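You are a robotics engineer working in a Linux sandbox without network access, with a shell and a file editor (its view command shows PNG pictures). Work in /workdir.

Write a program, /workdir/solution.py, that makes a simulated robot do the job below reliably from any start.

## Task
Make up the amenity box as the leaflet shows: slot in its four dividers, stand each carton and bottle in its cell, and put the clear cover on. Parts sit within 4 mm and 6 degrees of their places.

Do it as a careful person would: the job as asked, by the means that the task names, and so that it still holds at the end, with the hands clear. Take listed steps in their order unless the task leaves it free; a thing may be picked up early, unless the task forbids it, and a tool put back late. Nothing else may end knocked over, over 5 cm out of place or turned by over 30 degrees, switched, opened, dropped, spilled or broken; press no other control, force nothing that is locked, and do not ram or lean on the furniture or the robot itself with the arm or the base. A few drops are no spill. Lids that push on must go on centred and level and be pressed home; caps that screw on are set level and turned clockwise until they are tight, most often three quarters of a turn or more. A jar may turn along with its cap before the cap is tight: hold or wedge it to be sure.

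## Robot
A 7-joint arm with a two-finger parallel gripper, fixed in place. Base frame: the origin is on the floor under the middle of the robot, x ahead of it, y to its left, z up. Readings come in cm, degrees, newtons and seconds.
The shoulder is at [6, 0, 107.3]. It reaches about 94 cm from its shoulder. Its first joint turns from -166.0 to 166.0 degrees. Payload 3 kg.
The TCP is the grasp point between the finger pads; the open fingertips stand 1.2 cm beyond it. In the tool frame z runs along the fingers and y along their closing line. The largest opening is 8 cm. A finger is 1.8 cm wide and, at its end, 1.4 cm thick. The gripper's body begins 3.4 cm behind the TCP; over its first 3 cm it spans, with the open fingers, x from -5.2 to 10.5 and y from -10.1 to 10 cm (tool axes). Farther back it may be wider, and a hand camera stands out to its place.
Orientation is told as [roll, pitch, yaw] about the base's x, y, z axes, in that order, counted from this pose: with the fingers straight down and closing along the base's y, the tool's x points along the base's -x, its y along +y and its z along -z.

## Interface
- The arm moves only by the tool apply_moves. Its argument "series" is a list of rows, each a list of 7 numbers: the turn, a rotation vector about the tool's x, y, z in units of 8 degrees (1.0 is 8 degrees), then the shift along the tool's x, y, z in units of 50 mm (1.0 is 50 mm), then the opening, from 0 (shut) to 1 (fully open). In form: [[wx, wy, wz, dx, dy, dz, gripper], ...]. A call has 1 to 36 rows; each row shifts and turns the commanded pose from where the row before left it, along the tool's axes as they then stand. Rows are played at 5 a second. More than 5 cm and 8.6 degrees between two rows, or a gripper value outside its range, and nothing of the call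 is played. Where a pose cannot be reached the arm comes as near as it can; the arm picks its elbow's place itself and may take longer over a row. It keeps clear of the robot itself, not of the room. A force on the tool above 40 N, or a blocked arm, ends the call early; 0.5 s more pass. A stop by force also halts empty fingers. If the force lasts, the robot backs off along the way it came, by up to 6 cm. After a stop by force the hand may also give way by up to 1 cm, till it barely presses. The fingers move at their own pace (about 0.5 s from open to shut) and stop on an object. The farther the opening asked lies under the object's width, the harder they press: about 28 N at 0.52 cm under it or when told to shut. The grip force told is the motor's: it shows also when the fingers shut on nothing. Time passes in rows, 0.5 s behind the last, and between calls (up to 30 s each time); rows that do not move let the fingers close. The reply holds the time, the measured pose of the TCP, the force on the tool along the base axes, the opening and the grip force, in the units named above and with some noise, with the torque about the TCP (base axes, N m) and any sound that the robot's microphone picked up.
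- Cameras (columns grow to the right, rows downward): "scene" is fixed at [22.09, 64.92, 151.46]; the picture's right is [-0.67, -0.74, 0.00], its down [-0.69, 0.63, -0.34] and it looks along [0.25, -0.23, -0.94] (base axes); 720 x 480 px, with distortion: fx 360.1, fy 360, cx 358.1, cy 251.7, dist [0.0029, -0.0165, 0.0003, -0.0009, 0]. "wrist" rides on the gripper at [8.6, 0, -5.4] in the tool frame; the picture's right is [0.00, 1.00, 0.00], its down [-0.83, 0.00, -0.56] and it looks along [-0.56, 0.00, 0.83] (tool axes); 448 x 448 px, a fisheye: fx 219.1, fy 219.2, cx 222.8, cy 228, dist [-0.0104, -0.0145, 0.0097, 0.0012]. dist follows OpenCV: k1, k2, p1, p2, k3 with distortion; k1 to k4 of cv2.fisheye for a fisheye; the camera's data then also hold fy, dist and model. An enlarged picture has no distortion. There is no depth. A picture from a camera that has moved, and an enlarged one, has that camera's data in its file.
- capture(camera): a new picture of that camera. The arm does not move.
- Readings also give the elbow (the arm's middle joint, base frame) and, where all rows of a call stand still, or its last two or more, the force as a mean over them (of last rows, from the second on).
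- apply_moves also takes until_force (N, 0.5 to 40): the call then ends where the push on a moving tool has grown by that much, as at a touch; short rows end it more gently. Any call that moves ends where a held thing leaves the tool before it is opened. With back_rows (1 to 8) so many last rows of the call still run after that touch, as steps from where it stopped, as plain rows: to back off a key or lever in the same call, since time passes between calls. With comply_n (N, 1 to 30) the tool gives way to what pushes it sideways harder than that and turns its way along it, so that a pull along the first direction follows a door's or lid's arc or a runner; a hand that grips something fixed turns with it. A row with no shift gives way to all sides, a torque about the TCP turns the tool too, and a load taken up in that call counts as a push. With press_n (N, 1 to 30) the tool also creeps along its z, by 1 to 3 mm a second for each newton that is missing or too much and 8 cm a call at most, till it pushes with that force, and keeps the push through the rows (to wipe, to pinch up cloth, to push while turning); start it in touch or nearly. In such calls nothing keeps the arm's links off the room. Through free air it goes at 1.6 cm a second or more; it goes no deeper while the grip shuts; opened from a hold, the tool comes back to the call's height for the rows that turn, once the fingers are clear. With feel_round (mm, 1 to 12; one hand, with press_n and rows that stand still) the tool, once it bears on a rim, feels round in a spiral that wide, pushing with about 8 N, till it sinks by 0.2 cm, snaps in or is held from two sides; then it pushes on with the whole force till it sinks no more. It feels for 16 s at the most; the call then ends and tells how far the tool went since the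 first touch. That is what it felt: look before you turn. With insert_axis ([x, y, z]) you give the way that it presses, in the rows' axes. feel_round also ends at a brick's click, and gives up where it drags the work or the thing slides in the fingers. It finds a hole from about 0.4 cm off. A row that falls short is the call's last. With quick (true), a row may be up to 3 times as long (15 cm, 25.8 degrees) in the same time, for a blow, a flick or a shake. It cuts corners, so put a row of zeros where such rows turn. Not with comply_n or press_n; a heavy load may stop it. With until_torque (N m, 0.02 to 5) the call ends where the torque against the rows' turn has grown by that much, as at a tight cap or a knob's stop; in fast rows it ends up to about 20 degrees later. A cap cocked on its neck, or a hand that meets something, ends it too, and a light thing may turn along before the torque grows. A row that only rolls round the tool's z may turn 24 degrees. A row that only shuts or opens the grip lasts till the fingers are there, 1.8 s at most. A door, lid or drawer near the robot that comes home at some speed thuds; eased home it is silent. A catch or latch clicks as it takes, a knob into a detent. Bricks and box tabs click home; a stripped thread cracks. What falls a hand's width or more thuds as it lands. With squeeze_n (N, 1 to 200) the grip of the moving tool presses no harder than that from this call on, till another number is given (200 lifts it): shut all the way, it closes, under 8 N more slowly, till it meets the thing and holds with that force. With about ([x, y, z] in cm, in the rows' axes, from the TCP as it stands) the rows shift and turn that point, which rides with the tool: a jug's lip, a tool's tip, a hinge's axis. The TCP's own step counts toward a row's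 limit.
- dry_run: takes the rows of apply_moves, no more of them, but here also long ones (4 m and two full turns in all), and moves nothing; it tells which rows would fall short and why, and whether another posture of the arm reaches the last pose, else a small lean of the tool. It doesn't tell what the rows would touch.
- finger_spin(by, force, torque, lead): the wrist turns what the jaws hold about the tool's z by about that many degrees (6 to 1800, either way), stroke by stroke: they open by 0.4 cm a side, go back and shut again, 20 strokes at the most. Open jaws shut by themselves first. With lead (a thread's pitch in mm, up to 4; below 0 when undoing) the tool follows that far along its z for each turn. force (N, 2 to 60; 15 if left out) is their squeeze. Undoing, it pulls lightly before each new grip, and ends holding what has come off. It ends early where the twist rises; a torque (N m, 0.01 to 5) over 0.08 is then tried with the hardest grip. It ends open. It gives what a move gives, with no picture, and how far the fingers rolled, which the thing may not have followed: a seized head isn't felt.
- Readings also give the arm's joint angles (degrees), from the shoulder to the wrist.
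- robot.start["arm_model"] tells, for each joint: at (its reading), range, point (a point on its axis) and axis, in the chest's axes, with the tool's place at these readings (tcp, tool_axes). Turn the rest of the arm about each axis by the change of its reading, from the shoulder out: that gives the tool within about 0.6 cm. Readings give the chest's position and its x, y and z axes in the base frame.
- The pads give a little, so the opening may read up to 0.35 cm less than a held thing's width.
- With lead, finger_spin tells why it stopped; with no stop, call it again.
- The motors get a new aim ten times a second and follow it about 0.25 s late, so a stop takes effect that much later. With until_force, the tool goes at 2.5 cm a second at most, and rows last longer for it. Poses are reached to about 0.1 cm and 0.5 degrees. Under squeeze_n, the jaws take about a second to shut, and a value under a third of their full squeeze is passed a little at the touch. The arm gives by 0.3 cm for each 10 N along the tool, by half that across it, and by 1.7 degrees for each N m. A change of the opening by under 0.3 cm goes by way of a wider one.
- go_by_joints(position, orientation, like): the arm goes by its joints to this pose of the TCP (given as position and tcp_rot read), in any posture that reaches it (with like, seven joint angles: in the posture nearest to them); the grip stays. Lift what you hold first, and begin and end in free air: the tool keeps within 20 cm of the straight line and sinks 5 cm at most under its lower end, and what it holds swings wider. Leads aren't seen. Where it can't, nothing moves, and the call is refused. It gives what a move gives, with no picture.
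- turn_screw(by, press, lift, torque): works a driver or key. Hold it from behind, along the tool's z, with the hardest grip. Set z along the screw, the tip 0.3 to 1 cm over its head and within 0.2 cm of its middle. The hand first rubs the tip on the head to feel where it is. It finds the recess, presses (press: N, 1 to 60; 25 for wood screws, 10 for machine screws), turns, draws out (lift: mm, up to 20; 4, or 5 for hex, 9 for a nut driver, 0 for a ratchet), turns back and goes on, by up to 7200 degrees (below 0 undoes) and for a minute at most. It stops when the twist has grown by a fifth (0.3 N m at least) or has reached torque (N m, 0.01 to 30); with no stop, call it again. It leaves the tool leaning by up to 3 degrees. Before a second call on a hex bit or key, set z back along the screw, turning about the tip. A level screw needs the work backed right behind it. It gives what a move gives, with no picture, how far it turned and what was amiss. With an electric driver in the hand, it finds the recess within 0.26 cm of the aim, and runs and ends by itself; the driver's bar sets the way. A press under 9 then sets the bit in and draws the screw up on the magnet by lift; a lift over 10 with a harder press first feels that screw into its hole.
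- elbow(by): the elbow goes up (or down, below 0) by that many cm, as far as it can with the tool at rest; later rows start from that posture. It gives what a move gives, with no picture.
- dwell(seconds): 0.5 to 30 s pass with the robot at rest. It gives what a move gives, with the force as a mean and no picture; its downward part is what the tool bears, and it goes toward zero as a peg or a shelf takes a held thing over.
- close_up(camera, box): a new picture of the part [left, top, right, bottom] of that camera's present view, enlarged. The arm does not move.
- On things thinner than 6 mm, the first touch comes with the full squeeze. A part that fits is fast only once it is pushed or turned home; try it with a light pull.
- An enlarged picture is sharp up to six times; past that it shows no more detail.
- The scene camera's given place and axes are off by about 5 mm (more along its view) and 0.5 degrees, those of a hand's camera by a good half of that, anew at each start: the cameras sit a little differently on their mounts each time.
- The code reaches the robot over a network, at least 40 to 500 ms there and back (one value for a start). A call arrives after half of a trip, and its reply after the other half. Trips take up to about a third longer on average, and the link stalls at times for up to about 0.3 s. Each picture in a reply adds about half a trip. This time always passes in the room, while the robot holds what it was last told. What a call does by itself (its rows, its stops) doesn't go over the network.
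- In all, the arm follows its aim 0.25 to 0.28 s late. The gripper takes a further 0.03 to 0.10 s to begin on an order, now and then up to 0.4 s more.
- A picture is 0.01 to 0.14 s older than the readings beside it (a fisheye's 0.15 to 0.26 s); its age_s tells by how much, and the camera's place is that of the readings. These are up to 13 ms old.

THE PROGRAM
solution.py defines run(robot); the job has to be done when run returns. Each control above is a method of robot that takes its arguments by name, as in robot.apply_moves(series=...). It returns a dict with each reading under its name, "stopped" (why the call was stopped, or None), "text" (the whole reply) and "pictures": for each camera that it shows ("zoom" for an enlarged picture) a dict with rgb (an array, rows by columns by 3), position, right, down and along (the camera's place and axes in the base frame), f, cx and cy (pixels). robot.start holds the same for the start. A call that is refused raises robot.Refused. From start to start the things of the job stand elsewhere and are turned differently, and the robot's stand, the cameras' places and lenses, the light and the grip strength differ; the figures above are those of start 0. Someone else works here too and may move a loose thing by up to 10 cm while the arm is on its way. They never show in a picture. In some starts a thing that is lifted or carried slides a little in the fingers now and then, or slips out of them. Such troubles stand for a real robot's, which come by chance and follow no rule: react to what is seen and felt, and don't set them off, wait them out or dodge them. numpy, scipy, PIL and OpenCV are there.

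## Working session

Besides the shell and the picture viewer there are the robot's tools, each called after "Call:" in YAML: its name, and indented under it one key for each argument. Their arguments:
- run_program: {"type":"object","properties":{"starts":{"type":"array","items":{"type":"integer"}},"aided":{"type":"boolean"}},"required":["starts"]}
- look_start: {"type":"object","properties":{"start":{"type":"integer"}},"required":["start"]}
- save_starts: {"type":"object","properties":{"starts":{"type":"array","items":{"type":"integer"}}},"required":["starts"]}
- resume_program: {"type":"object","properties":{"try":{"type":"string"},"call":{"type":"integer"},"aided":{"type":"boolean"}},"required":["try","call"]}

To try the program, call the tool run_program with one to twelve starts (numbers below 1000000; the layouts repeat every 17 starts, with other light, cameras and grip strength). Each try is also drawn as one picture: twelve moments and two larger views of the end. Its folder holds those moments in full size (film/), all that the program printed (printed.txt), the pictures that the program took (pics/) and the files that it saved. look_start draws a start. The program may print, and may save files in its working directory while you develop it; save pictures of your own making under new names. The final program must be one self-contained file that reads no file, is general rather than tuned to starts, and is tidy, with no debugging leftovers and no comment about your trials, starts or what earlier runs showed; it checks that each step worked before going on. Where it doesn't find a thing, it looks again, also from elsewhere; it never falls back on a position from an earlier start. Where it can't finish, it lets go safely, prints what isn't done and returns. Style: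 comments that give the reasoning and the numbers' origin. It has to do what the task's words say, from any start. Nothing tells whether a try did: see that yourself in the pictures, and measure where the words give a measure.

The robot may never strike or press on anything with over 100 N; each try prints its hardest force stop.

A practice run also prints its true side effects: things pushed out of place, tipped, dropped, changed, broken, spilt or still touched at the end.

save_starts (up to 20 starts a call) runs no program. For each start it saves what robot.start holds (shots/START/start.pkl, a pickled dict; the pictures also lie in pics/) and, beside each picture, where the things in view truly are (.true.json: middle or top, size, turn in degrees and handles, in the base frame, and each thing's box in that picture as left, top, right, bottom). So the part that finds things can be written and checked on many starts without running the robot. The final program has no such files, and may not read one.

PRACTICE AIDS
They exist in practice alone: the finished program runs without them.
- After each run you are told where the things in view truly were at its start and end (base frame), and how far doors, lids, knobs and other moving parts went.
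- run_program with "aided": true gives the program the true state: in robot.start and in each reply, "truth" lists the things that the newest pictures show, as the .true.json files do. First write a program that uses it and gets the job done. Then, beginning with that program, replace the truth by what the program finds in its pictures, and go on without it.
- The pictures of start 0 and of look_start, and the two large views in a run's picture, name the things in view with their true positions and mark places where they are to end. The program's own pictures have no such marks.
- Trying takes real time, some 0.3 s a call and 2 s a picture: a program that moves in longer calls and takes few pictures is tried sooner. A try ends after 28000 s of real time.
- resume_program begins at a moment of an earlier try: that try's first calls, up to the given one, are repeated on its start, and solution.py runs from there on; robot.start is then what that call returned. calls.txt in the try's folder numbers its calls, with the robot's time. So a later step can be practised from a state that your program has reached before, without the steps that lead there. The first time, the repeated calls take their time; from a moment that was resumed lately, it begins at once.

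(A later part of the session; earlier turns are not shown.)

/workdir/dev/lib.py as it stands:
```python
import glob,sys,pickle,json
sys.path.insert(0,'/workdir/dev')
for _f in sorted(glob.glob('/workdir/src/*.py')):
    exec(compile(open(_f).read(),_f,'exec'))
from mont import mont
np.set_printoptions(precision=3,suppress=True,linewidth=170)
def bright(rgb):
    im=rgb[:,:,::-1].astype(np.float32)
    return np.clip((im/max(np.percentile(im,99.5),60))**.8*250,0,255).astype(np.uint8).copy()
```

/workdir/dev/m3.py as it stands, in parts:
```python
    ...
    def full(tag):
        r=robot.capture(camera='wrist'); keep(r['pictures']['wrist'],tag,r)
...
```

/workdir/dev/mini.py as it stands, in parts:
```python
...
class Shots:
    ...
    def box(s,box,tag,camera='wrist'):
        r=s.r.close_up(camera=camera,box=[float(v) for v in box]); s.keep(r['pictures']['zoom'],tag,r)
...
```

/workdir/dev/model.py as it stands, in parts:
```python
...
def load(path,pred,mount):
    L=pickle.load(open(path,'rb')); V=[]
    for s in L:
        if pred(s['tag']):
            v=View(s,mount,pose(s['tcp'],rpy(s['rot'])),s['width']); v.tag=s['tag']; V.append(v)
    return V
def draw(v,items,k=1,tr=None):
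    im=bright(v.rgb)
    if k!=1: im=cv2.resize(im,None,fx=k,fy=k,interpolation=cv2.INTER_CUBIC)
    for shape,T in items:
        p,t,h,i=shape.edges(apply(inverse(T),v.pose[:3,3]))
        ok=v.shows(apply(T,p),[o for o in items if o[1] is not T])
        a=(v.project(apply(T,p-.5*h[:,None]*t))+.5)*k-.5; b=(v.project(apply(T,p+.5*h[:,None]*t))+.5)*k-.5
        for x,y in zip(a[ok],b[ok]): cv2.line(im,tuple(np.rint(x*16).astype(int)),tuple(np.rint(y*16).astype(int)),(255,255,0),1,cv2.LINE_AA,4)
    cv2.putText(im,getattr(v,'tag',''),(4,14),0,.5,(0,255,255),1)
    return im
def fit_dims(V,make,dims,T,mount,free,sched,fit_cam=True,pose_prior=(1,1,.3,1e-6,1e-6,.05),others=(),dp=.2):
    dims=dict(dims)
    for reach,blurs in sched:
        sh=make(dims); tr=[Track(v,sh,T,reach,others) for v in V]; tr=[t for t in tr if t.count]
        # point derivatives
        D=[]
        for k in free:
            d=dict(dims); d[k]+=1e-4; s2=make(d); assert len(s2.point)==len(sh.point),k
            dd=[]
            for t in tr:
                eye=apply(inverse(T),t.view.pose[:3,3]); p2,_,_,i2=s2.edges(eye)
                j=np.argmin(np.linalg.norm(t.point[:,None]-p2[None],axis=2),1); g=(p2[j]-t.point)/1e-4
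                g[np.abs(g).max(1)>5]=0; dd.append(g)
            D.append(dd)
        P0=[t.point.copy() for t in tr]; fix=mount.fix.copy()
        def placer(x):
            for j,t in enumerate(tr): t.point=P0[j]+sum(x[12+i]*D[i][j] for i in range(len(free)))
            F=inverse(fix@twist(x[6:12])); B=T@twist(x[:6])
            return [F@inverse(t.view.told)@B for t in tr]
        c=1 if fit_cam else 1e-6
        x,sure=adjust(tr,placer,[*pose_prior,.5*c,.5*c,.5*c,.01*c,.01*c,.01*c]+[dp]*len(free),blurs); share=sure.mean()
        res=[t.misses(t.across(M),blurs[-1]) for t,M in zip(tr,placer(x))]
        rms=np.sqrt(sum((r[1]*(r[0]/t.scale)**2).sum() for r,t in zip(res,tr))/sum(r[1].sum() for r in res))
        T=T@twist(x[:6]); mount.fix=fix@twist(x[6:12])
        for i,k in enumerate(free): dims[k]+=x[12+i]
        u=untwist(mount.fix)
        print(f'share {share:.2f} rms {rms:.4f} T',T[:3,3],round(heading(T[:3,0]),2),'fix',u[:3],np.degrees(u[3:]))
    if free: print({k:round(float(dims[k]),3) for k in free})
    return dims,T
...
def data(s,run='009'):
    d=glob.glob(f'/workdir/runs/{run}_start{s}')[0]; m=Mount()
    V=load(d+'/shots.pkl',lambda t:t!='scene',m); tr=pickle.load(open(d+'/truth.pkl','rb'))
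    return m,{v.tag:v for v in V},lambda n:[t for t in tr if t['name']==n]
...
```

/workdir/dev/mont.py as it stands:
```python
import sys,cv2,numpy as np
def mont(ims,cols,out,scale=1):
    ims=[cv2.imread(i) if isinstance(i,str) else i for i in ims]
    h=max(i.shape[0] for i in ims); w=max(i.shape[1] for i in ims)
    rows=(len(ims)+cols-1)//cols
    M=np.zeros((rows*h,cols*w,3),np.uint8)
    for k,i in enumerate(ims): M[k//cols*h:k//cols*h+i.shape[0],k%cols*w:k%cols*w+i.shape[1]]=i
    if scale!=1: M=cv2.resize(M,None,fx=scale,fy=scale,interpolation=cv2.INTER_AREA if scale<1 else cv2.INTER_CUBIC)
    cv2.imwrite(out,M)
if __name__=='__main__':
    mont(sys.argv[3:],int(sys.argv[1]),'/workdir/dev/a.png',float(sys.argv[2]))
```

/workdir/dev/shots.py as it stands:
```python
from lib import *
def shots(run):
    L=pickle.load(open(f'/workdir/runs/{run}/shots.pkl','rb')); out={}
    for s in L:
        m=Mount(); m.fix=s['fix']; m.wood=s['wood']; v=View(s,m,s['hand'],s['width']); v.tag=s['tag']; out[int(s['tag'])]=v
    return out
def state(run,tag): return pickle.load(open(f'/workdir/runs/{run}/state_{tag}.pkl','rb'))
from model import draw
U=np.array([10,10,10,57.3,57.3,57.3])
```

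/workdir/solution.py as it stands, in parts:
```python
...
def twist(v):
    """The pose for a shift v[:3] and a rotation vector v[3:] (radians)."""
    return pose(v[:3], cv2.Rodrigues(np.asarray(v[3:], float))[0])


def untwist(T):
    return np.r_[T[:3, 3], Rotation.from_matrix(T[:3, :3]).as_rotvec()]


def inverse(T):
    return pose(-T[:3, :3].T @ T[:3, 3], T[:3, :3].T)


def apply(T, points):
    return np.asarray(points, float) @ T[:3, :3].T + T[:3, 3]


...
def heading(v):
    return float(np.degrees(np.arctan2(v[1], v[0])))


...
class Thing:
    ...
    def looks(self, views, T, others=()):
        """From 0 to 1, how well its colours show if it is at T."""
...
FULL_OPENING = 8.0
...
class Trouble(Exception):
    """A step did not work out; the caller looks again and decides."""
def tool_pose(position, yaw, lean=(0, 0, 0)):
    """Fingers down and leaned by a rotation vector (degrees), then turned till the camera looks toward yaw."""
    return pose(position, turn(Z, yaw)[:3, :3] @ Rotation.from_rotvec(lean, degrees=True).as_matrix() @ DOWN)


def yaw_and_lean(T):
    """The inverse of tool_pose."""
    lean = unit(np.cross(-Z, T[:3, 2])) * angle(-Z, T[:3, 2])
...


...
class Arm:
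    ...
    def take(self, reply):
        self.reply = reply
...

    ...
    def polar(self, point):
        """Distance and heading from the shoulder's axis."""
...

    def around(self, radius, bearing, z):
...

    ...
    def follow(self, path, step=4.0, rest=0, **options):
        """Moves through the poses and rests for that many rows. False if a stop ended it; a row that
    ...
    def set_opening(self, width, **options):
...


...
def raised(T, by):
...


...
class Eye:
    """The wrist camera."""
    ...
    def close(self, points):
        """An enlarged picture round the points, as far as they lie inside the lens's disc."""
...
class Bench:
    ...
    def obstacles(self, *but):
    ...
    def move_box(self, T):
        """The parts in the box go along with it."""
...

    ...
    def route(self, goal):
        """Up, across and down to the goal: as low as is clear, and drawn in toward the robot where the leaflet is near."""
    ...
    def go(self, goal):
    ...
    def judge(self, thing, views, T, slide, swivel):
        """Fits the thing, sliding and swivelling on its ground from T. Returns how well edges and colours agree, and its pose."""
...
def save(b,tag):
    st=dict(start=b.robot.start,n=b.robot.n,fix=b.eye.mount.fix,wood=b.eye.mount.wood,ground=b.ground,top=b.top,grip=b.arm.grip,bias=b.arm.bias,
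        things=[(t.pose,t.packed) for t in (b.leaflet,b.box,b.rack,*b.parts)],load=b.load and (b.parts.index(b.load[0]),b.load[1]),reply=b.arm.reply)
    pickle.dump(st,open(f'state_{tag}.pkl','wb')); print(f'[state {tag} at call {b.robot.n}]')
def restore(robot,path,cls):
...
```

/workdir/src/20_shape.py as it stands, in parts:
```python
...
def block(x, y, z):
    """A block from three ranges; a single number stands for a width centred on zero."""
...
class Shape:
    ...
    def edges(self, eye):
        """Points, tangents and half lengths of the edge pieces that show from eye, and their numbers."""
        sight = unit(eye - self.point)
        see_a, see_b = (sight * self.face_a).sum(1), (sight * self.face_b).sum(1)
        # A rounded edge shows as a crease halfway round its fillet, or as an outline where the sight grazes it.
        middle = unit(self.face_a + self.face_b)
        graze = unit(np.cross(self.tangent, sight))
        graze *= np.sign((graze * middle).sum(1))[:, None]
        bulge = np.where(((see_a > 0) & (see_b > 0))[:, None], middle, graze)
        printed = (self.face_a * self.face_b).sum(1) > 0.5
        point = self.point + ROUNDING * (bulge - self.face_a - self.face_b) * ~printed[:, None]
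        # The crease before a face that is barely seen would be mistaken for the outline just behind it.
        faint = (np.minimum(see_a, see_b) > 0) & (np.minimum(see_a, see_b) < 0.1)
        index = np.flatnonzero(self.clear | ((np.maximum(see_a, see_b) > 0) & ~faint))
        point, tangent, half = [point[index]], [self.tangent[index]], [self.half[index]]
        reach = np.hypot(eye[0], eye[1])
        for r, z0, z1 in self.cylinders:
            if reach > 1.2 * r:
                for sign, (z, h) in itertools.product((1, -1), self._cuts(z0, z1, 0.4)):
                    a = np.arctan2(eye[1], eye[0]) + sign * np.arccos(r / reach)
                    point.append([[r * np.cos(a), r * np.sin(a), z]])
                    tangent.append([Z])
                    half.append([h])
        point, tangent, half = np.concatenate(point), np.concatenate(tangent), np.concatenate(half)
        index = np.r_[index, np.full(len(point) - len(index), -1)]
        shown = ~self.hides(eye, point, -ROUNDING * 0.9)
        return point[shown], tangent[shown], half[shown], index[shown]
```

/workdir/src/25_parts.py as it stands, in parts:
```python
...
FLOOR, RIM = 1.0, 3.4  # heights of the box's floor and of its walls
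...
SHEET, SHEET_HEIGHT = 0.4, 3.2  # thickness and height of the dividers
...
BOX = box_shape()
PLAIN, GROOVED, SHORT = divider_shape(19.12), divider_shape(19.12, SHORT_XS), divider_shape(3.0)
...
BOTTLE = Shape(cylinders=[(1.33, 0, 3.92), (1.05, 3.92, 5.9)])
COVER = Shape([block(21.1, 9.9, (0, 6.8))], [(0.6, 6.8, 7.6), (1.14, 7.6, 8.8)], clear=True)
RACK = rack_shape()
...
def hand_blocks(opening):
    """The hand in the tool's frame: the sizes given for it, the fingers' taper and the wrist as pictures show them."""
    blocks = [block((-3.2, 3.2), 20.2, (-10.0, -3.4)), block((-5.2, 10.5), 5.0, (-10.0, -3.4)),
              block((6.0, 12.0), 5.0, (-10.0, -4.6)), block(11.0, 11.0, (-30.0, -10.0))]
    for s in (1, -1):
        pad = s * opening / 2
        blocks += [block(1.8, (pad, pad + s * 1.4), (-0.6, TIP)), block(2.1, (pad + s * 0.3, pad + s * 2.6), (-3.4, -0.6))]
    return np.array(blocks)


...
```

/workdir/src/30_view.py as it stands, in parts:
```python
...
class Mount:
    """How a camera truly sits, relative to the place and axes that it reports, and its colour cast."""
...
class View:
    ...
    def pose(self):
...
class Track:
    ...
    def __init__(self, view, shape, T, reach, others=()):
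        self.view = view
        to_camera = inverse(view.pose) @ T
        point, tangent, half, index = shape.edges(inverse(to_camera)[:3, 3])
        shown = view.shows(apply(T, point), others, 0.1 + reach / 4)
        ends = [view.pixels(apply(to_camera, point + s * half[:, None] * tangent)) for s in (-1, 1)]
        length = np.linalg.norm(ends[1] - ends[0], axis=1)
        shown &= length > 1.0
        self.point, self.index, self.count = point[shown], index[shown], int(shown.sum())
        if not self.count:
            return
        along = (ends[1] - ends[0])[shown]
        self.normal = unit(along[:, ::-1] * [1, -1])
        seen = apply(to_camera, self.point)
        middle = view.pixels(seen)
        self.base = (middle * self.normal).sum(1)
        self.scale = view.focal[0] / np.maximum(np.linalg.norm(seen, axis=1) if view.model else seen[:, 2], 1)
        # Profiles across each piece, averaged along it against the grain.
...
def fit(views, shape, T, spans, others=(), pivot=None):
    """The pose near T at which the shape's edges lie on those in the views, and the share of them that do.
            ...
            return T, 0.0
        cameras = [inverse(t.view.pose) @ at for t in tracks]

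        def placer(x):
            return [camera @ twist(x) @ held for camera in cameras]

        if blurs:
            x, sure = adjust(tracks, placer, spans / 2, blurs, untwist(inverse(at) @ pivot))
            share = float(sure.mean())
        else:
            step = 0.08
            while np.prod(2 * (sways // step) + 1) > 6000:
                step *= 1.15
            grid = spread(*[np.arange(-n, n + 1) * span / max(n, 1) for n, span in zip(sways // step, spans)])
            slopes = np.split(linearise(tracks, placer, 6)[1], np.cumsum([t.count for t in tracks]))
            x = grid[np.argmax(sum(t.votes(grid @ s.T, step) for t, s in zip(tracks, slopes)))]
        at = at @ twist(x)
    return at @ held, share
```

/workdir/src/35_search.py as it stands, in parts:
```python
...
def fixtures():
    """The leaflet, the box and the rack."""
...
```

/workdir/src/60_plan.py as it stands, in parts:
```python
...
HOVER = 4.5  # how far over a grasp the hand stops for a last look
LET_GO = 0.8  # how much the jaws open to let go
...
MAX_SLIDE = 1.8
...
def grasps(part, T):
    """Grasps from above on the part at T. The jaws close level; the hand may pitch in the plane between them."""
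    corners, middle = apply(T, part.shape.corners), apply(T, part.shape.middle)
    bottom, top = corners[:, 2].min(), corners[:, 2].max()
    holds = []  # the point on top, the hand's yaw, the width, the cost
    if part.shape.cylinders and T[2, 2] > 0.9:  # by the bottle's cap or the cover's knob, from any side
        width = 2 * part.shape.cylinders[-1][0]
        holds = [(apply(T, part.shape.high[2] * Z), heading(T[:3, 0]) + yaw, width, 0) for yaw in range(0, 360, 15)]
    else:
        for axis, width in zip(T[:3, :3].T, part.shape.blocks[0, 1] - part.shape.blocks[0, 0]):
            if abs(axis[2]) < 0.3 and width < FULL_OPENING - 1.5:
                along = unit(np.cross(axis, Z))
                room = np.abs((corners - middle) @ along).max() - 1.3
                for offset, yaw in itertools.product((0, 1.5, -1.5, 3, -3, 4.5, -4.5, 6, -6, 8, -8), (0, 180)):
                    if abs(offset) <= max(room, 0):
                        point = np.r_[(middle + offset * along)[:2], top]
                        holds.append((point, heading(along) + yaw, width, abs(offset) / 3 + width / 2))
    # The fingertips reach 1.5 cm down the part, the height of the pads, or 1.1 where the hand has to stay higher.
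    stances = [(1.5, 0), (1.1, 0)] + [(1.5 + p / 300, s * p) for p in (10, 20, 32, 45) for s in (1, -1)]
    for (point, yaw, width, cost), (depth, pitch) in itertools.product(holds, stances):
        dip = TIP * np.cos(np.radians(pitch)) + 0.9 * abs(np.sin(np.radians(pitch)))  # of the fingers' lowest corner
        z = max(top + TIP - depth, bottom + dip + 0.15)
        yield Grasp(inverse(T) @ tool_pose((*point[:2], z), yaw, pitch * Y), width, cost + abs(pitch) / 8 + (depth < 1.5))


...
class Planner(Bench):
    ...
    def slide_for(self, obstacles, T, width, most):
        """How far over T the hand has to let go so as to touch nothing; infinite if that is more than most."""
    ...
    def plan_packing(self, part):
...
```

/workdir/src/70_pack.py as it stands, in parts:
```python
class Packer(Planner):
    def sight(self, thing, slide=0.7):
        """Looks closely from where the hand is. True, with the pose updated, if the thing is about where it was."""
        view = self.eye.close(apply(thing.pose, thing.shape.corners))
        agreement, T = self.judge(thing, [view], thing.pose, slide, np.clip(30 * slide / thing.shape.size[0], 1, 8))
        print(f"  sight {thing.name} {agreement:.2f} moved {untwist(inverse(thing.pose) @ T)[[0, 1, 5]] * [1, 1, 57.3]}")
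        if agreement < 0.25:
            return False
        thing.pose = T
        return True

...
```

```bash
cd /workdir/dev; cat > t19.py <<'E'
from shots import *
from model import fit_dims
def mk(d): return Shape([block(d['L'],d['W'],(0,d['H']))],[(d['r0'],d['H'],d['h0']),(d['r1'],d['h0'],d['h1'])],clear=True)
ims=[]
for run in ('011_start44','011_start42'):
    A=shots(run); st=state(run,'survey'); T=st['things'][-1][0]; V=[A[i] for i in (31,33,35,37,38)]
    for v in V: v.mount=V[0].mount
    d=dict(L=21.1,W=9.9,H=6.8,r0=.6,h0=7.6,r1=1.14,h1=8.8)
    d,T=fit_dims(V,mk,d,T,V[0].mount,list(d),[(.5,[.2,.1]),(.3,[.1,.05]),(.2,[.04,.02])],fit_cam=False,pose_prior=(.5,.5,1e-4,1e-6,1e-6,.03))
    ims+=[draw(v,[(mk(d),T)],1.5) for v in (V[1],V[2],V[4])]
mont(ims,3,'a.png',.75)
E
python3 t19.py; python3 -c "
import json;d=json.load(open('/workdir/shots/0/pics/000_scene.true.json'));print(str(d)[-1500:])"
```

```text
share 0.79 rms 0.0577 T [29.455 75.125 79.914] 30.7 fix [ 0.267 -0.26  -0.098] [-0.273  0.025 -0.15 ]
share 0.72 rms 0.0486 T [29.455 75.126 79.914] 30.72 fix [ 0.267 -0.26  -0.098] [-0.273  0.025 -0.15 ]
share 0.64 rms 0.0426 T [29.461 75.143 79.914] 30.76 fix [ 0.267 -0.26  -0.098] [-0.273  0.025 -0.15 ]
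{'L': 21.032, 'W': 9.764, 'H': 6.749, 'r0': 0.677, 'h0': 7.628, 'r1': 1.174, 'h1': 8.782}
share 0.81 rms 0.0560 T [22.738 73.668 79.94 ] 45.89 fix [ 0.12  -0.011  0.035] [ 0.203 -0.026  0.109]
share 0.75 rms 0.0483 T [22.741 73.671 79.94 ] 45.85 fix [ 0.12  -0.011  0.035] [ 0.203 -0.026  0.109]
share 0.66 rms 0.0438 T [22.735 73.686 79.94 ] 45.81 fix [ 0.12  -0.011  0.035] [ 0.203 -0.026  0.109]
{'L': 20.896, 'W': 9.826, 'H': 6.757, 'r0': 0.681, 'h0': 7.652, 'r1': 1.162, 'h1': 8.839}
292, 307]}, {'name': 'dental kit carton', 'centre': [60.5, 35.9, 82.0], 'size': [18.3, 1.8, 4.0], 'yaw': -144.0, 'tilt': 0, 'foot_top_z': [80.0, 84.0], 'box': [295, 148, 377, 178]}, {'name': 'dental kit carton', 'centre': [44.1, 46.0, 82.0], 'size': [18.3, 1.8, 4.0], 'yaw': -36.0, 'tilt': 0, 'foot_top_z': [80.0, 84.0], 'box': [343, 196, 362, 284]}, {'name': 'shower cap carton', 'centre': [62.6, 24.4, 82.3], 'size': [5.5, 2.3, 4.6], 'yaw': -132.0, 'tilt': 0, 'foot_top_z': [80.0, 84.6], 'box': [355, 118, 378, 139]}, {'name': 'sewing kit carton', 'centre': [76.3, 22.6, 82.3], 'size': [6.1, 2.3, 4.6], 'yaw': -163.0, 'tilt': 0, 'foot_top_z': [80.0, 84.6], 'box': [320, 77, 347, 107]}, {'name': 'lotion bottle', 'centre': [79.7, 14.8, 82.9], 'size': [2.6, 2.6, 5.9], 'yaw': -46.0, 'tilt': 0, 'foot_top_z': [80.0, 85.9], 'box': [342, 53, 354, 78]}, {'name': 'lotion bottle', 'centre': [70.8, 14.5, 82.9], 'size': [2.6, 2.6, 5.9], 'yaw': -97.0, 'tilt': 0, 'foot_top_z': [80.0, 85.9], 'box': [368, 72, 379, 98]}, {'name': 'clear cover', 'centre': [29.8, 73.7, 84.4], 'size': [21.2, 10.0, 8.8], 'yaw': 46.0, 'tilt': 0, 'foot_top_z': [80.0, 88.8], 'box': [222, 358, 352, 423]}, {'name': 'divider rack', 'centre': [37.1, 64.0, 80.8], 'size': [10.0, 20.0, 1.6], 'yaw': -44.0, 'tilt': 0, 'foot_top_z': [80.0, 81.6], 'box':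 [254, 298, 360, 352]}, {'name': 'leaflet', 'centre': [66.7, 63.4, 94.3], 'size': [42.0, 14.5, 28.7], 'yaw': -45.0, 'tilt': 0, 'foot_top_z': [80.0, 108.7], 'box': [91, 33, 268, 320]}]}
```

View /workdir/dev/a.png

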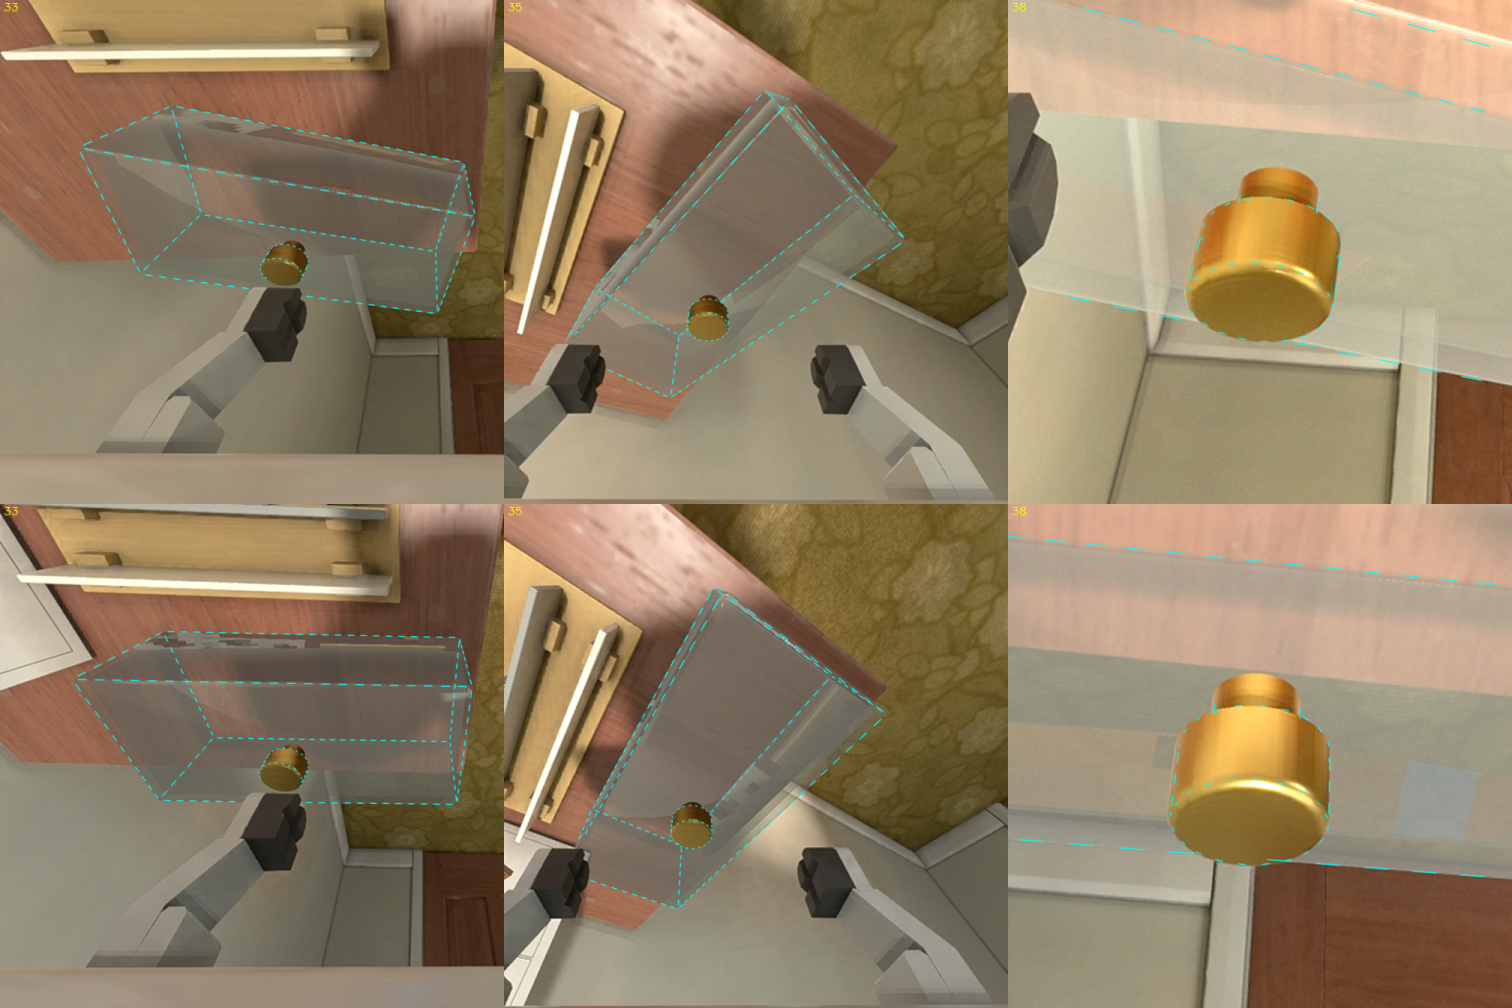

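```bash
cd /workdir/dev; python3 - <<'E'
s=open('t19.py').read()
s=s.replace("def mk(d): return Shape([block(d['L'],d['W'],(0,d['H']))],","""def mk(d):
    L,W,H,t=d['L'],d['W'],d['H'],d['t']
    return Shape([block(L,W,(H-t,H))]+[b for s in (1,-1) for b in (block(L,(s*(W/2-t),s*W/2),(0,H-t)),block((s*(L/2-t),s*L/2),W-2*t,(0,H-t)))],""")
s=s.replace("L=21.1,W=9.9,","L=21.2,W=10.0,t=.3,").replace("[(.5,[.2,.1]),(.3,[.1,.05]),(.2,[.04,.02])]","[(.3,[.1,.05]),(.2,[.04,.02]),(.2,[.02])]")
open('t19.py','w').write(s)
E
python3 t19.py
```

```text
share 0.71 rms 0.0500 T [29.45  75.1   79.914] 30.78 fix [ 0.267 -0.26  -0.098] [-0.273  0.025 -0.15 ]
share 0.64 rms 0.0432 T [29.445 75.095 79.914] 30.74 fix [ 0.267 -0.26  -0.098] [-0.273  0.025 -0.15 ]
share 0.62 rms 0.0446 T [29.448 75.111 79.914] 30.73 fix [ 0.267 -0.26  -0.098] [-0.273  0.025 -0.15 ]
{'L': 20.999, 'W': 9.766, 't': 0.011, 'H': 6.763, 'r0': 0.657, 'h0': 7.635, 'r1': 1.156, 'h1': 8.809}
share 0.72 rms 0.0490 T [22.725 73.636 79.94 ] 45.88 fix [ 0.12  -0.011  0.035] [ 0.203 -0.026  0.109]
share 0.67 rms 0.0444 T [22.737 73.647 79.94 ] 45.85 fix [ 0.12  -0.011  0.035] [ 0.203 -0.026  0.109]
share 0.64 rms 0.0452 T [22.743 73.67  79.94 ] 45.81 fix [ 0.12  -0.011  0.035] [ 0.203 -0.026  0.109]
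{'L': 20.894, 'W': 9.82, 't': 0.015, 'H': 6.775, 'r0': 0.662, 'h0': 7.656, 'r1': 1.15, 'h1': 8.859}
```

```bash
cd /workdir
cat > dev/build.sh <<'E'
#!/bin/bash
# usage: [FINAL=1] build.sh [extra files appended after the sources]
cd /workdir
python3 - "$@" <<'P'
import sys,glob,os
parts=[open(f).read().strip('\n') for f in sorted(glob.glob('src/*.py'))+sys.argv[1:]]
text='\n\n\n'.join(parts)+'\n'
if os.environ.get('FINAL'): text=''.join(l for l in text.splitlines(True) if not l.rstrip().endswith('#D'))
open('solution.py','w').write(text)
P
python3 -m py_compile solution.py
E
python3 - <<'E'
import re
s=open('src/25_parts.py').read()
s=s.replace("COVER = Shape([block(21.1, 9.9, (0, 6.8))], [(0.6, 6.8, 7.6), (1.14, 7.6, 8.8)], clear=True)","COVER = Shape([block(21.0, 9.8, (0, 6.77))], [(0.66, 6.77, 7.63), (1.17, 7.63, 8.8)], clear=True)")
open('src/25_parts.py','w').write(s)
s=open('src/30_view.py').read()
s=s.replace('''        self.point, self.index, self.count = point[shown], index[shown], int(shown.sum())
''','''        self.point, self.axis, self.count = point[shown], np.abs(tangent[shown]).argmax(1), int(shown.sum())
''').replace("point, tangent, half, index = shape.edges","point, tangent, half = shape.edges")
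s=s.replace('''            share = float(sure.mean())
''','''            # The few pieces across a long thing say as much about its place as the many along it.
            axes = np.concatenate([t.axis for t in tracks])
            share = float(np.average(sure, weights=np.bincount(axes)[axes] ** -0.5))
''')
open('src/30_view.py','w').write(s)
s=open('src/20_shape.py').read()
s=s.replace('''        index = np.r_[index, np.full(len(point) - len(index), -1)]
''','').replace("return point[shown], tangent[shown], half[shown], index[shown]","return point[shown], tangent[shown], half[shown]").replace("that show from eye, and their numbers.","that show from eye.")
open('src/20_shape.py','w').write(s)
s=open('dev/model.py').read()
s=s.replace("p,t,h,i=shape","p,t,h=shape").replace("p2,_,_,i2=","p2,_,_=")
open('dev/model.py','w').write(s)
s=open('src/60_plan.py').read()
s=s.replace('''                        holds.append((point, heading(along) + yaw, width, abs(offset) / 3 + width / 2))
''','''                        unseen = room + 1.3 + (-offset if yaw else offset) > 10.8  # its end, past the camera's view
                        holds.append((point, heading(along) + yaw, width, abs(offset) / 3 + width / 2 + 2 * unseen))
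''')
open('src/60_plan.py','w').write(s)
E
cat > src/70_hand.py <<'E'
# ----------------------------------------------------------------------------------------------
# Handling one part: taking it, carrying it, lowering it into its place.
# ----------------------------------------------------------------------------------------------


class Handler(Planner):
    def sight(self, thing, slide=0.7):
        """Looks closely from where the hand is. True, with the pose updated, if the thing is about where it was."""
        view = self.eye.close(apply(thing.pose, thing.shape.corners))
        agreement, T = self.judge(thing, [view], thing.pose, slide, np.clip(30 * slide / thing.shape.size[0], 1, 8))
        note(f"sight {agreement:.2f}", untwist(inverse(thing.pose) @ T)[[0, 1, 5]] * [10, 10, 57.3])  #D
        if agreement < 0.25:
            return False
        thing.pose = T
        return True

    def pick(self, part, grasp, opening):
        arm = self.arm
        arm.grip = opening / FULL_OPENING
        self.go(raised(part.pose @ grasp.tool, HOVER))
        if not self.sight(part):
            part.pose = None
            raise Trouble(f"the {part.name} is no longer where it was")
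        goal = part.pose @ grasp.tool
        arm.follow([raised(goal, 2.5)] * 2)
        if not arm.follow([goal], step=0.4, rest=1, until_force=6):
            raise Trouble(f"the hand touched something on its way to the {part.name}")
        held = inverse(arm.at) @ part.pose
        arm.set_opening(0)
        note(f"closed {arm.opening} of {grasp.width:.2f}", untwist(grasp.tool @ held)[:3] * 10)  #D
        if not max(0.15, grasp.width - 0.45) < arm.opening < grasp.width + 0.25:
            arm.set_opening(opening)
            raise Trouble(f"the jaws did not shut on the {part.name}")
        # The pads centre the part between them and square it up.
        way = inverse(grasp.tool)
        off = untwist(held @ grasp.tool) * [1, 0, 1, 0, 1, 0]
        self.load, self.width = (part, twist(off) @ way), grasp.width
        self.carry([raised(arm.at, 1.2)], 0.4)  # slowly out of the rack's clips
        self.carry(self.route(arm.at)[:1])

    def carry(self, path, step=3.0, **options):
        """As Arm.follow, and makes sure that the part is still held."""
        arrived = self.arm.follow(path, step, **options)
        if self.arm.opening < max(0.15, self.width - 0.5) or "left the tool" in (self.arm.reply["stopped"] or ""):
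            (part, held), self.load = self.load, None
            part.pose = None
            raise Trouble(f"the {part.name} slipped out of the fingers")
        return arrived

    def measure_load(self):
        """Finds how the part sits in the hand now, since it may slide and pivot between the pads. Returns the pictures."""
        part, held = self.load
        corners = apply(held, part.shape.corners)
        crops = [corners]
        if np.ptp(corners[:, 0]) > 12:  # a long part is seen edge on, and its ends need enlarging one by one
            ends = corners[np.argsort(corners[:, 0])]
            crops = [np.r_[end, end + 3 * side * X + 1.5 * Y, end - 1.5 * Y] for end, side in ((ends[:4], 1), (ends[4:], -1))]
        views = [self.eye.close(apply(self.arm.at, crop)) for crop in crops]
        hand = views[0].hand
        swivel = 6 if part.shape is COVER else 0.7 * bool(part.period)  # a round knob can spin in the jaws
        fits = [fit(views, part.shape, hand @ held, spans, (), hand)
                for spans in ((0.15, 0.1, 0.1, 0.7, 1.5, min(swivel, 1.5)), (1.0, 0.1, 0.7, 0.7, 10, swivel))]
        T, share = fits[fits[1][1] > fits[0][1] + 0.04]
        note(f"load {fits[0][1]:.2f} {fits[1][1]:.2f}", untwist(inverse(hand) @ T @ inverse(held)) * [10, 10, 10, 57.3, 57.3, 57.3])  #D
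        self.load = part, inverse(hand) @ T
        return views

    def measure_box(self, views=(), slide=0.5):
        views = [*views, self.eye.close(apply(self.box.pose, BOX.corners))]
        T, share = fit(views, BOX, self.box.pose, (slide, slide, 0, 0, 0, 3 * slide), self.screens(self.box))
        note(f"box {share:.2f}", untwist(inverse(self.box.pose) @ T)[[0, 1, 5]] * [10, 10, 57.3])  #D
        if share < 0.45:
            raise Trouble("the box is no longer where it was")
        self.move_box(T)
        return views[-1]

    def put_in(self, part, place):
        """Lowers the held part into its place, given in the box's frame, and lets go."""
        arm = self.arm

        def hand_at(height):
            return raised(self.box.pose @ place, height) @ inverse(self.load[1])

        # Heights over its seat: where the part meets the box's walls, and where it first meets anything.
        walls = RIM - FLOOR
        entry = walls if part.shape in (PLAIN, GROOVED, COVER) else SHEET_HEIGHT
        over = max([entry] + [apply(p.pose, p.shape.corners)[:, 2].max() - self.ground - FLOOR for p in self.parts
                              if p.packed and part.shape is not GROOVED])
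        if not self.carry(self.route(hand_at(over + 2.5)), rest=2):
            raise Trouble(f"the move was stopped: {arm.reply['stopped']}")
        self.measure_box(self.measure_load())
        for attempt in range(5):
            self.carry([hand_at(over + 1.0)] * 2)
            self.carry([hand_at(entry + 0.8)], 0.4, rest=1, until_force=4)
            self.measure_box(self.measure_load())
            slide = self.slide_for(self.obstacles(), hand_at(0), self.width, MAX_SLIDE + 0.3)
            if slide == np.inf:
                raise Trouble(f"the hand has no room to let go of the {part.name}")
            self.carry([hand_at(entry + 0.5)], 0.2)
            inside = max(slide, walls - 0.7)
            for _ in range(2):  # the slot's lead-in may push hard enough for one stop
                if self.carry([hand_at(inside)], 0.1, until_force=4):
                    break
                note("stop", arm.force, arm.reply["torque"])  #D
            self.measure_load()
            miss = apply(arm.at @ self.load[1], part.shape.corners) - apply(raised(self.box.pose @ place, inside), part.shape.corners)
            note(f"slide {slide:.2f} high {miss[:, 2].min():.2f} {miss[:, 2].max():.2f}", arm.force)  #D
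            if miss[:, 2].max() < 0.4:
                break
        else:
            raise Trouble(f"the {part.name} does not go into its place")
        if slide < inside:
            self.carry([hand_at(slide or -0.15)], 0.2, until_force=4)
            note("end", (inverse(self.box.pose @ place) @ arm.at @ self.load[1])[:3, 3], arm.force)  #D
        self.let_go(self.box.pose @ place)
        part.packed = True

    def let_go(self, T):
        """Opens just enough, and draws the fingers straight up off the part, which is expected to settle at T."""
        self.arm.set_opening(self.width + LET_GO)
        self.load[0].pose, self.load = T, None
        self.arm.follow([raised(self.arm.at, 2.5)], 0.8)

    def look_in(self, part):
        """Looks into the box from its front, where heights show, and fits the part there. Returns the agreement."""
        radius, bearing = self.arm.polar(self.box.pose[:3, 3])
        self.go(tool_pose(self.arm.around(radius - 5, bearing, self.ground + 15), bearing))
        views = [self.measure_box(), self.eye.close(apply(part.pose, part.shape.corners))]
        screens, pitch = self.screens(part), np.clip(60 / part.shape.size[0], 3, 6)
        T, share = fit(views, part.shape, part.pose, (0.25, 0.25, 0.6, 3, pitch, 2 * bool(part.period)), screens)
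        note(f"look_in {share:.2f} {part.looks(views, T, screens):.2f}", untwist(inverse(part.pose) @ T) * [10, 10, 10, 57.3, 57.3, 57.3])  #D
        return share
E
git init -q . 2>/dev/null; rm src/70_pack.py
cat > dev/h.py <<'E'
import pickle, time
np.set_printoptions(precision=1,suppress=True,linewidth=170)
CUR=[]
def note(*a): print('   ',CUR[0].n if CUR else '',*a,flush=True)
class Counted:
    def __init__(s,robot): s._r=robot; s.n=0; s.start=robot.start; s.Refused=robot.Refused; s.truth=None; CUR[:]=[s]
    def __getattr__(s,k):
        f=getattr(s._r,k)
        def g(**kw):
            s.n+=1; r=f(**kw)
            if r.get('truth'): s.truth=r['truth']
            if r.get('stopped') and 'push' not in r['stopped']: note('STOP',r['stopped'][:90])
            if r.get('sound') or 'thud' in r.get('text',''): note('SOUND',r.get('sound'))
            return r
        return g
SHOTS=[]
_view=Eye.view
def _v(self,p):
    v=_view(self,p); SHOTS.append(dict(p,rgb=cv2.imencode('.webp',p['rgb'],[cv2.IMWRITE_WEBP_QUALITY,97])[1],tag=str(self.robot.n),hand=v.hand,width=v.opening,fix=self.mount.fix.copy(),wood=self.mount.wood.copy(),truth=self.robot.truth,
        things=[(t.pose,t.packed) for t in (BENCH[0].leaflet,BENCH[0].box,BENCH[0].rack,*BENCH[0].parts)],load=BENCH[0].load and (BENCH[0].parts.index(BENCH[0].load[0]),BENCH[0].load[1]))); return v
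Eye.view=_v
BENCH=[]
_init=Bench.__init__
def _i(self,robot): _init(self,robot); BENCH[:]=[self]
Bench.__init__=_i
PLAINS=('ground','top','width')
def save(b,tag):
    st=dict(start={k:v for k,v in b.robot.start.items()},n=b.robot.n,fix=b.eye.mount.fix,wood=b.eye.mount.wood,grip=b.arm.grip,bias=b.arm.bias,**{k:getattr(b,k,None) for k in PLAINS},
        things=[{k:v for k,v in vars(t).items() if k in('pose','packed','seen')} for t in (b.leaflet,b.box,b.rack,*b.parts)],load=b.load and (b.parts.index(b.load[0]),b.load[1]),reply={k:v for k,v in b.arm.reply.items() if k!='pictures'})
    if tag!='survey': st['start']=dict(st['start'],pictures={'wrist':st['start']['pictures']['wrist']})
    pickle.dump(st,open(f'state_{tag}.pkl','wb')); print(f'[state {tag} at call {b.robot.n}]',flush=True)
def restore(robot,path,cls):
    st=pickle.load(open(path,'rb')); r=Counted(robot); r.start=st['start']; r.n=st['n']; b=cls(r)
    b.eye.mount.fix,b.eye.mount.wood,b.arm.grip,b.arm.bias=[st[k] for k in('fix','wood','grip','bias')]
    for k in PLAINS: setattr(b,k,st.get(k))
    for t,d in zip((b.leaflet,b.box,b.rack,*b.parts),st['things']): vars(t).update(d if isinstance(d,dict) else dict(pose=d[0],packed=d[1]))
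    b.rack.shape=RACK; b.load=st['load'] and (b.parts[st['load'][0]],st['load'][1]); b.arm.take(st['reply'])
    return b
def dump(): pickle.dump(SHOTS,open('shots.pkl','wb'))
E
cat > dev/e6.py <<'E'
def run(robot):
    b=restore(robot,'/workdir/runs/011_start44/state_survey.pkl',Handler); arm=b.arm
    try:
        for k,p in enumerate(b.parts):
            t=time.time(); grasp,opening,T=b.plan_packing(p); place=inverse(b.box.pose)@T
            print(p.name,grasp.tool[:3,3],yaw_and_lean(T@grasp.tool),flush=True)
            b.pick(p,grasp,opening); b.put_in(p,place); b.look_in(p); save(b,str(k)); print(round(time.time()-t),'s')
    finally: dump()
E
dev/build.sh dev/h.py dev/e6.py; rm -rf .git; df -h /workdir | tail -1
```

```text
/dev/vda        252G  2.1G   80G   3% /
```

Call:
resume_program:
  try: "runs/011_start44"
  call: 29

```text
start 44: the program crashed; ended at 151 s after 54 calls; force stops 0; side effects: none; picture: runs/016_start44/film.png
truly, at the start (base frame, cm): amenity box middle [57.3, 53.5, 81.7], turned -33.0 degrees; plain long divider middle [39.7, 69.8, 82.2], turned 43.0 degrees; grooved long divider middle [42.2, 67.2, 82.2], turned 43.0 degrees; short divider middle [40.8, 61.3, 82.2], turned 43.0 degrees; short divider middle [48.1, 68.1, 82.2], turned 43.0 degrees; dental kit carton middle [66.8, 42.1, 82.0], turned 45.0 degrees; dental kit carton middle [70.7, 38.0, 82.0], turned 49.0 degrees; shower cap carton middle [45.3, 46.2, 82.3], turned -57.0 degrees; sewing kit carton middle [73.5, 24.3, 82.3], turned 23.0 degrees; lotion bottle middle [80.4, 21.9, 82.9], turned 45.0 degrees; lotion bottle middle [76.8, 34.9, 82.9], turned -22.0 degrees; clear cover middle [29.5, 75.2, 84.4], turned -149.0 degrees
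truly, at the end (base frame, cm): amenity box middle [57.3, 53.5, 81.7], turned -33.0 degrees; plain long divider middle [58.2, 54.9, 82.8], turned -33.0 degrees; grooved long divider middle [56.8, 52.7, 82.8], turned -33.0 degrees; short divider middle [41.2, 61.0, 82.2], turned 45.0 degrees; short divider middle [48.4, 67.9, 82.2], turned 44.0 degrees; dental kit carton middle [66.8, 42.1, 82.0], turned 45.0 degrees; dental kit carton middle [70.7, 38.0, 82.0], turned 49.0 degrees; shower cap carton middle [45.3, 46.2, 82.3], turned -57.0 degrees; sewing kit carton middle [73.5, 24.3, 82.3], turned 23.0 degrees; lotion bottle middle [80.4, 21.9, 82.9], turned 45.0 degrees; lotion bottle middle [76.8, 34.9, 82.9], turned -22.0 degrees; clear cover middle [29.5, 75.2, 84.4], turned -149.0 degrees; divider rack middle [42.4, 67.0, 80.8], turned -47.0 degrees; leaflet middle [72.8, 64.6, 94.3], turned -46.0 degrees
truly, parts that move: top amenity cupboard drawer slides from 0 (shut) to 308 (open) mm: 0 at the start, 0 to 0 on the way, 0 at the end; left amenity cupboard door turns from 0 (shut) to 108 (open) degrees: 0 at the start, 0 to 0 on the way, 0 at the end
plain long divider [ 1.5 -0.   3.3] (147.16441976061014, array([0., 0., 0.]))
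    31 sight 0.82 [-0.  -0.3  0.1]
    34 closed 0.33 of 0.40 [0.5 1.3 1. ]
    39 load 0.87 0.87 [ 0.2  0.7  0.2  0.5  0.  -0.2]
    40 box 0.80 [-0.  -0.1  0. ]
    44 load 0.87 0.87 [-0.1  0.   0.   0.1  0.   0. ]
    45 box 0.78 [0.  0.1 0.1]
    49 load 0.87 0.87 [-0.1  0.   0.  -0.  -0.2  0. ]
    49 slide 0.00 high -0.12 -0.01 [ 0.7  0.7 -1. ]
    50 STOP stopped in row 9: the force on the tool changed by as much as was asked; the commanded pos
    50 end [-0.  -0.   0.3] [-0.7  0.3 -0.4]
    54 box 0.79 [-0.2  0.3 -0.1]
    55 look_in 0.84 0.95 [0.1 0.5 2.6 1.4 0.3 0.2]
[state 0 at call 55]
40 s
grooved long divider [ 0.  -0.2  3.3] (147.2003003118157, array([0., 0., 0.]))
    57 sight 0.56 [-0.1 -1.   0.1]
    60 closed 0.31 of 0.40 [-1.7  0.5 -0.5]
    65 load 0.86 0.60 [ 0.1  2.   0.2 -0.2 -0.  -0.2]
    66 box 0.79 [ 0.1 -0.7  0. ]
    70 load 0.87 0.86 [ 0.  0.  0. -0. -0. -0.]
    71 box 0.77 [-0.1  0.1  0. ]
    75 load 0.87 0.87 [-0. -0. -0.  0.  0. -0.]
    75 slide 0.00 high -0.09 -0.08 [ 0.   1.2 -0.4]
    76 STOP stopped in row 9: the force on the tool changed by as much as was asked; the commanded pos
    76 end [-0.   0.   0.2] [-0.7  0.   1.7]
    80 box 0.77 [ 0.4  0.1 -0.1]
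    81 look_in 0.77 0.64 [-0.1  0.6  2.3  1.9  0.2  0.1]
[state 1 at call 81]
41 s
left short divider [ 0.  -0.   2.9] (57.18541304562784, array([0., 0., 0.]))
    83 sight 0.14 [ 5.6 -3.   2.1]
Traceback (most recent call last):
  File "solution.py", line 1293, in run
    b.pick(p,grasp,opening); b.put_in(p,place); b.look_in(p); save(b,str(k)); print(round(time.time()-t),'s')
    ~~~~~~^^^^^^^^^^^^^^^^^
  File "solution.py", line 1134, in pick
    raise Trouble(f"the {part.name} is no longer where it was")
<run_path>.Trouble: the left short divider is no longer where it was
```

```bash
cd /workdir/dev; cat > shots.py <<'E'
from lib import *
from model import draw
U=np.array([10,10,10,57.3,57.3,57.3])
def note(*a): print('   ',*a)
def shots(run):
    d=glob.glob(f'/workdir/runs/{run}*')[0]
    L=pickle.load(open(f'{d}/shots.pkl','rb')); out={}
    for s in L:
        if s['rgb'].ndim<3: s['rgb']=cv2.imdecode(s['rgb'],1)
        m=Mount(); m.fix=s['fix']; m.wood=s['wood']; v=View(s,m,s['hand'],s['width']); v.tag=s['tag']; v.raw=s; out[int(s['tag'])]=v
    return out
def state(run,tag): return pickle.load(open(glob.glob(f'/workdir/runs/{run}*/state_{tag}.pkl')[0],'rb'))
def items(v):
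    th=[*fixtures(),*parts()]; ld=v.raw['load']; out=[]
    if v.raw['things'][3][0] is not None or v.raw['things'][3][1]: th[2].shape=RACK
    for k,(t,(T,p)) in enumerate(zip(th,v.raw['things'])):
        if ld and ld[0]==k-3: T=v.hand@ld[1]
        if T is not None: out.append((t.shape,T))
    return out
if __name__=='__main__':
    # shots.py RUN cols scale [-]call...   (negative: no overlay)
    S=shots(sys.argv[1])
    if len(sys.argv)==2: print(list(S)); sys.exit()
    mont([draw(S[abs(int(a))],items(S[int(a)]) if int(a)>0 else [],float(sys.argv[3])) for a in sys.argv[4:]],int(sys.argv[2]),'/workdir/dev/a.png')
E
python3 shots.py 016 3 1 57 83 81 80 69 73
```

```text
Traceback (most recent call last):
  File "/workdir/dev/shots.py", line 24, in <module>
    mont([draw(S[abs(int(a))],items(S[int(a)]) if int(a)>0 else [],float(sys.argv[3])) for a in sys.argv[4:]],int(sys.argv[2]),'/workdir/dev/a.png')
               ~^^^^^^^^^^^^^
KeyError: 73
```

View /workdir/dev/a.png

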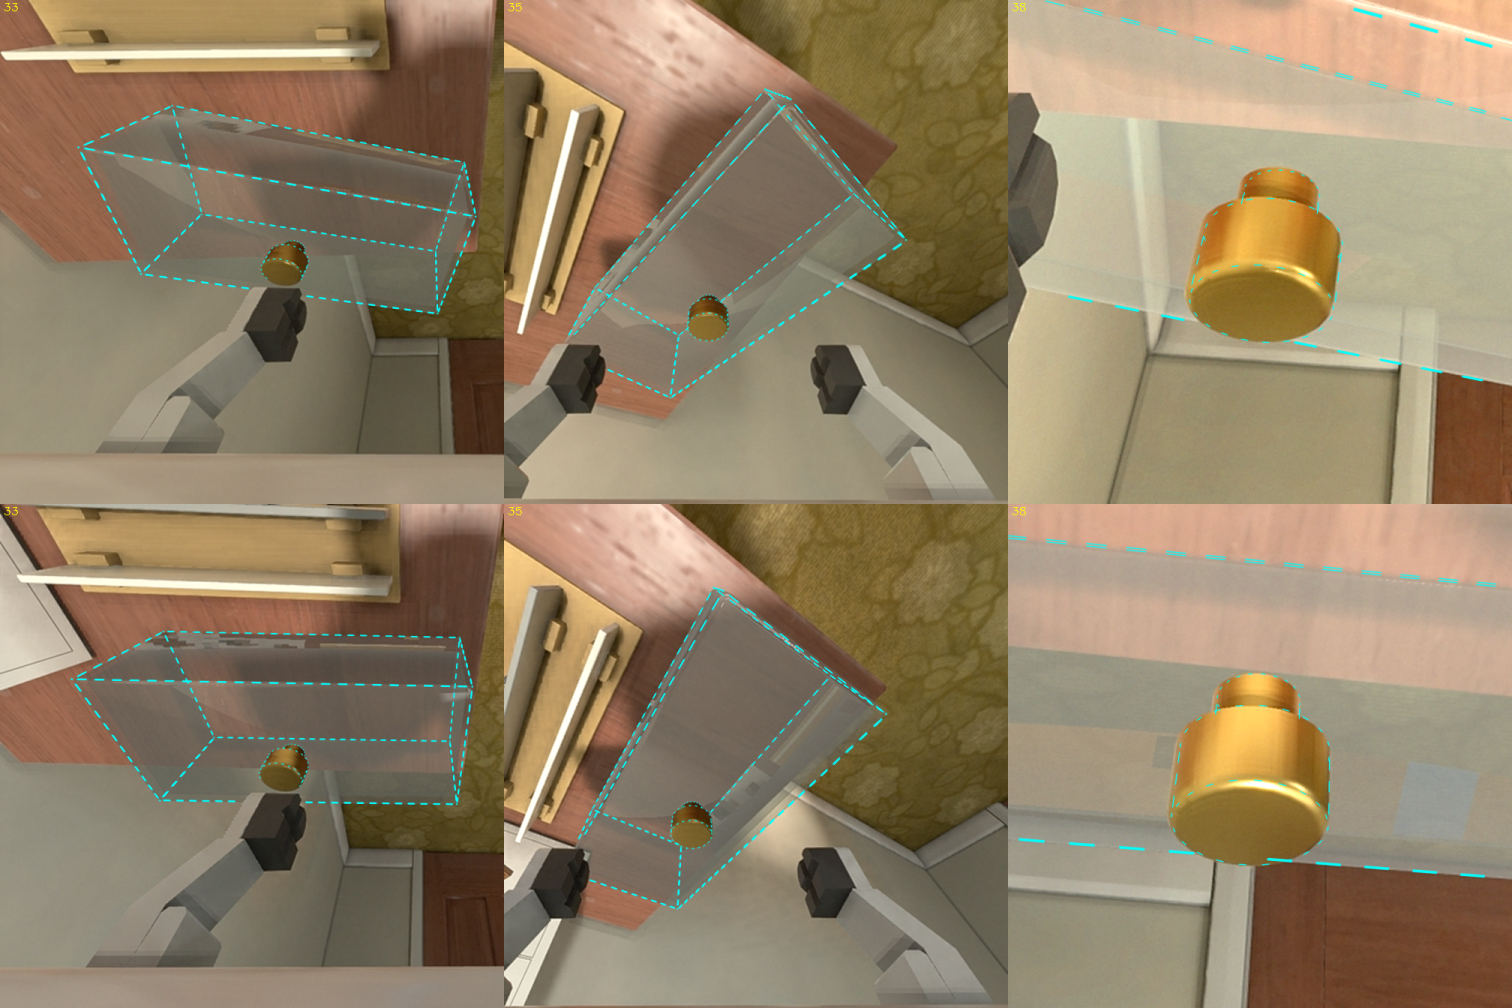

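```bash
cd /workdir/dev; python3 shots.py 016 3 .9 57 83 -83 81 80 74
```

```text
(no output)
```

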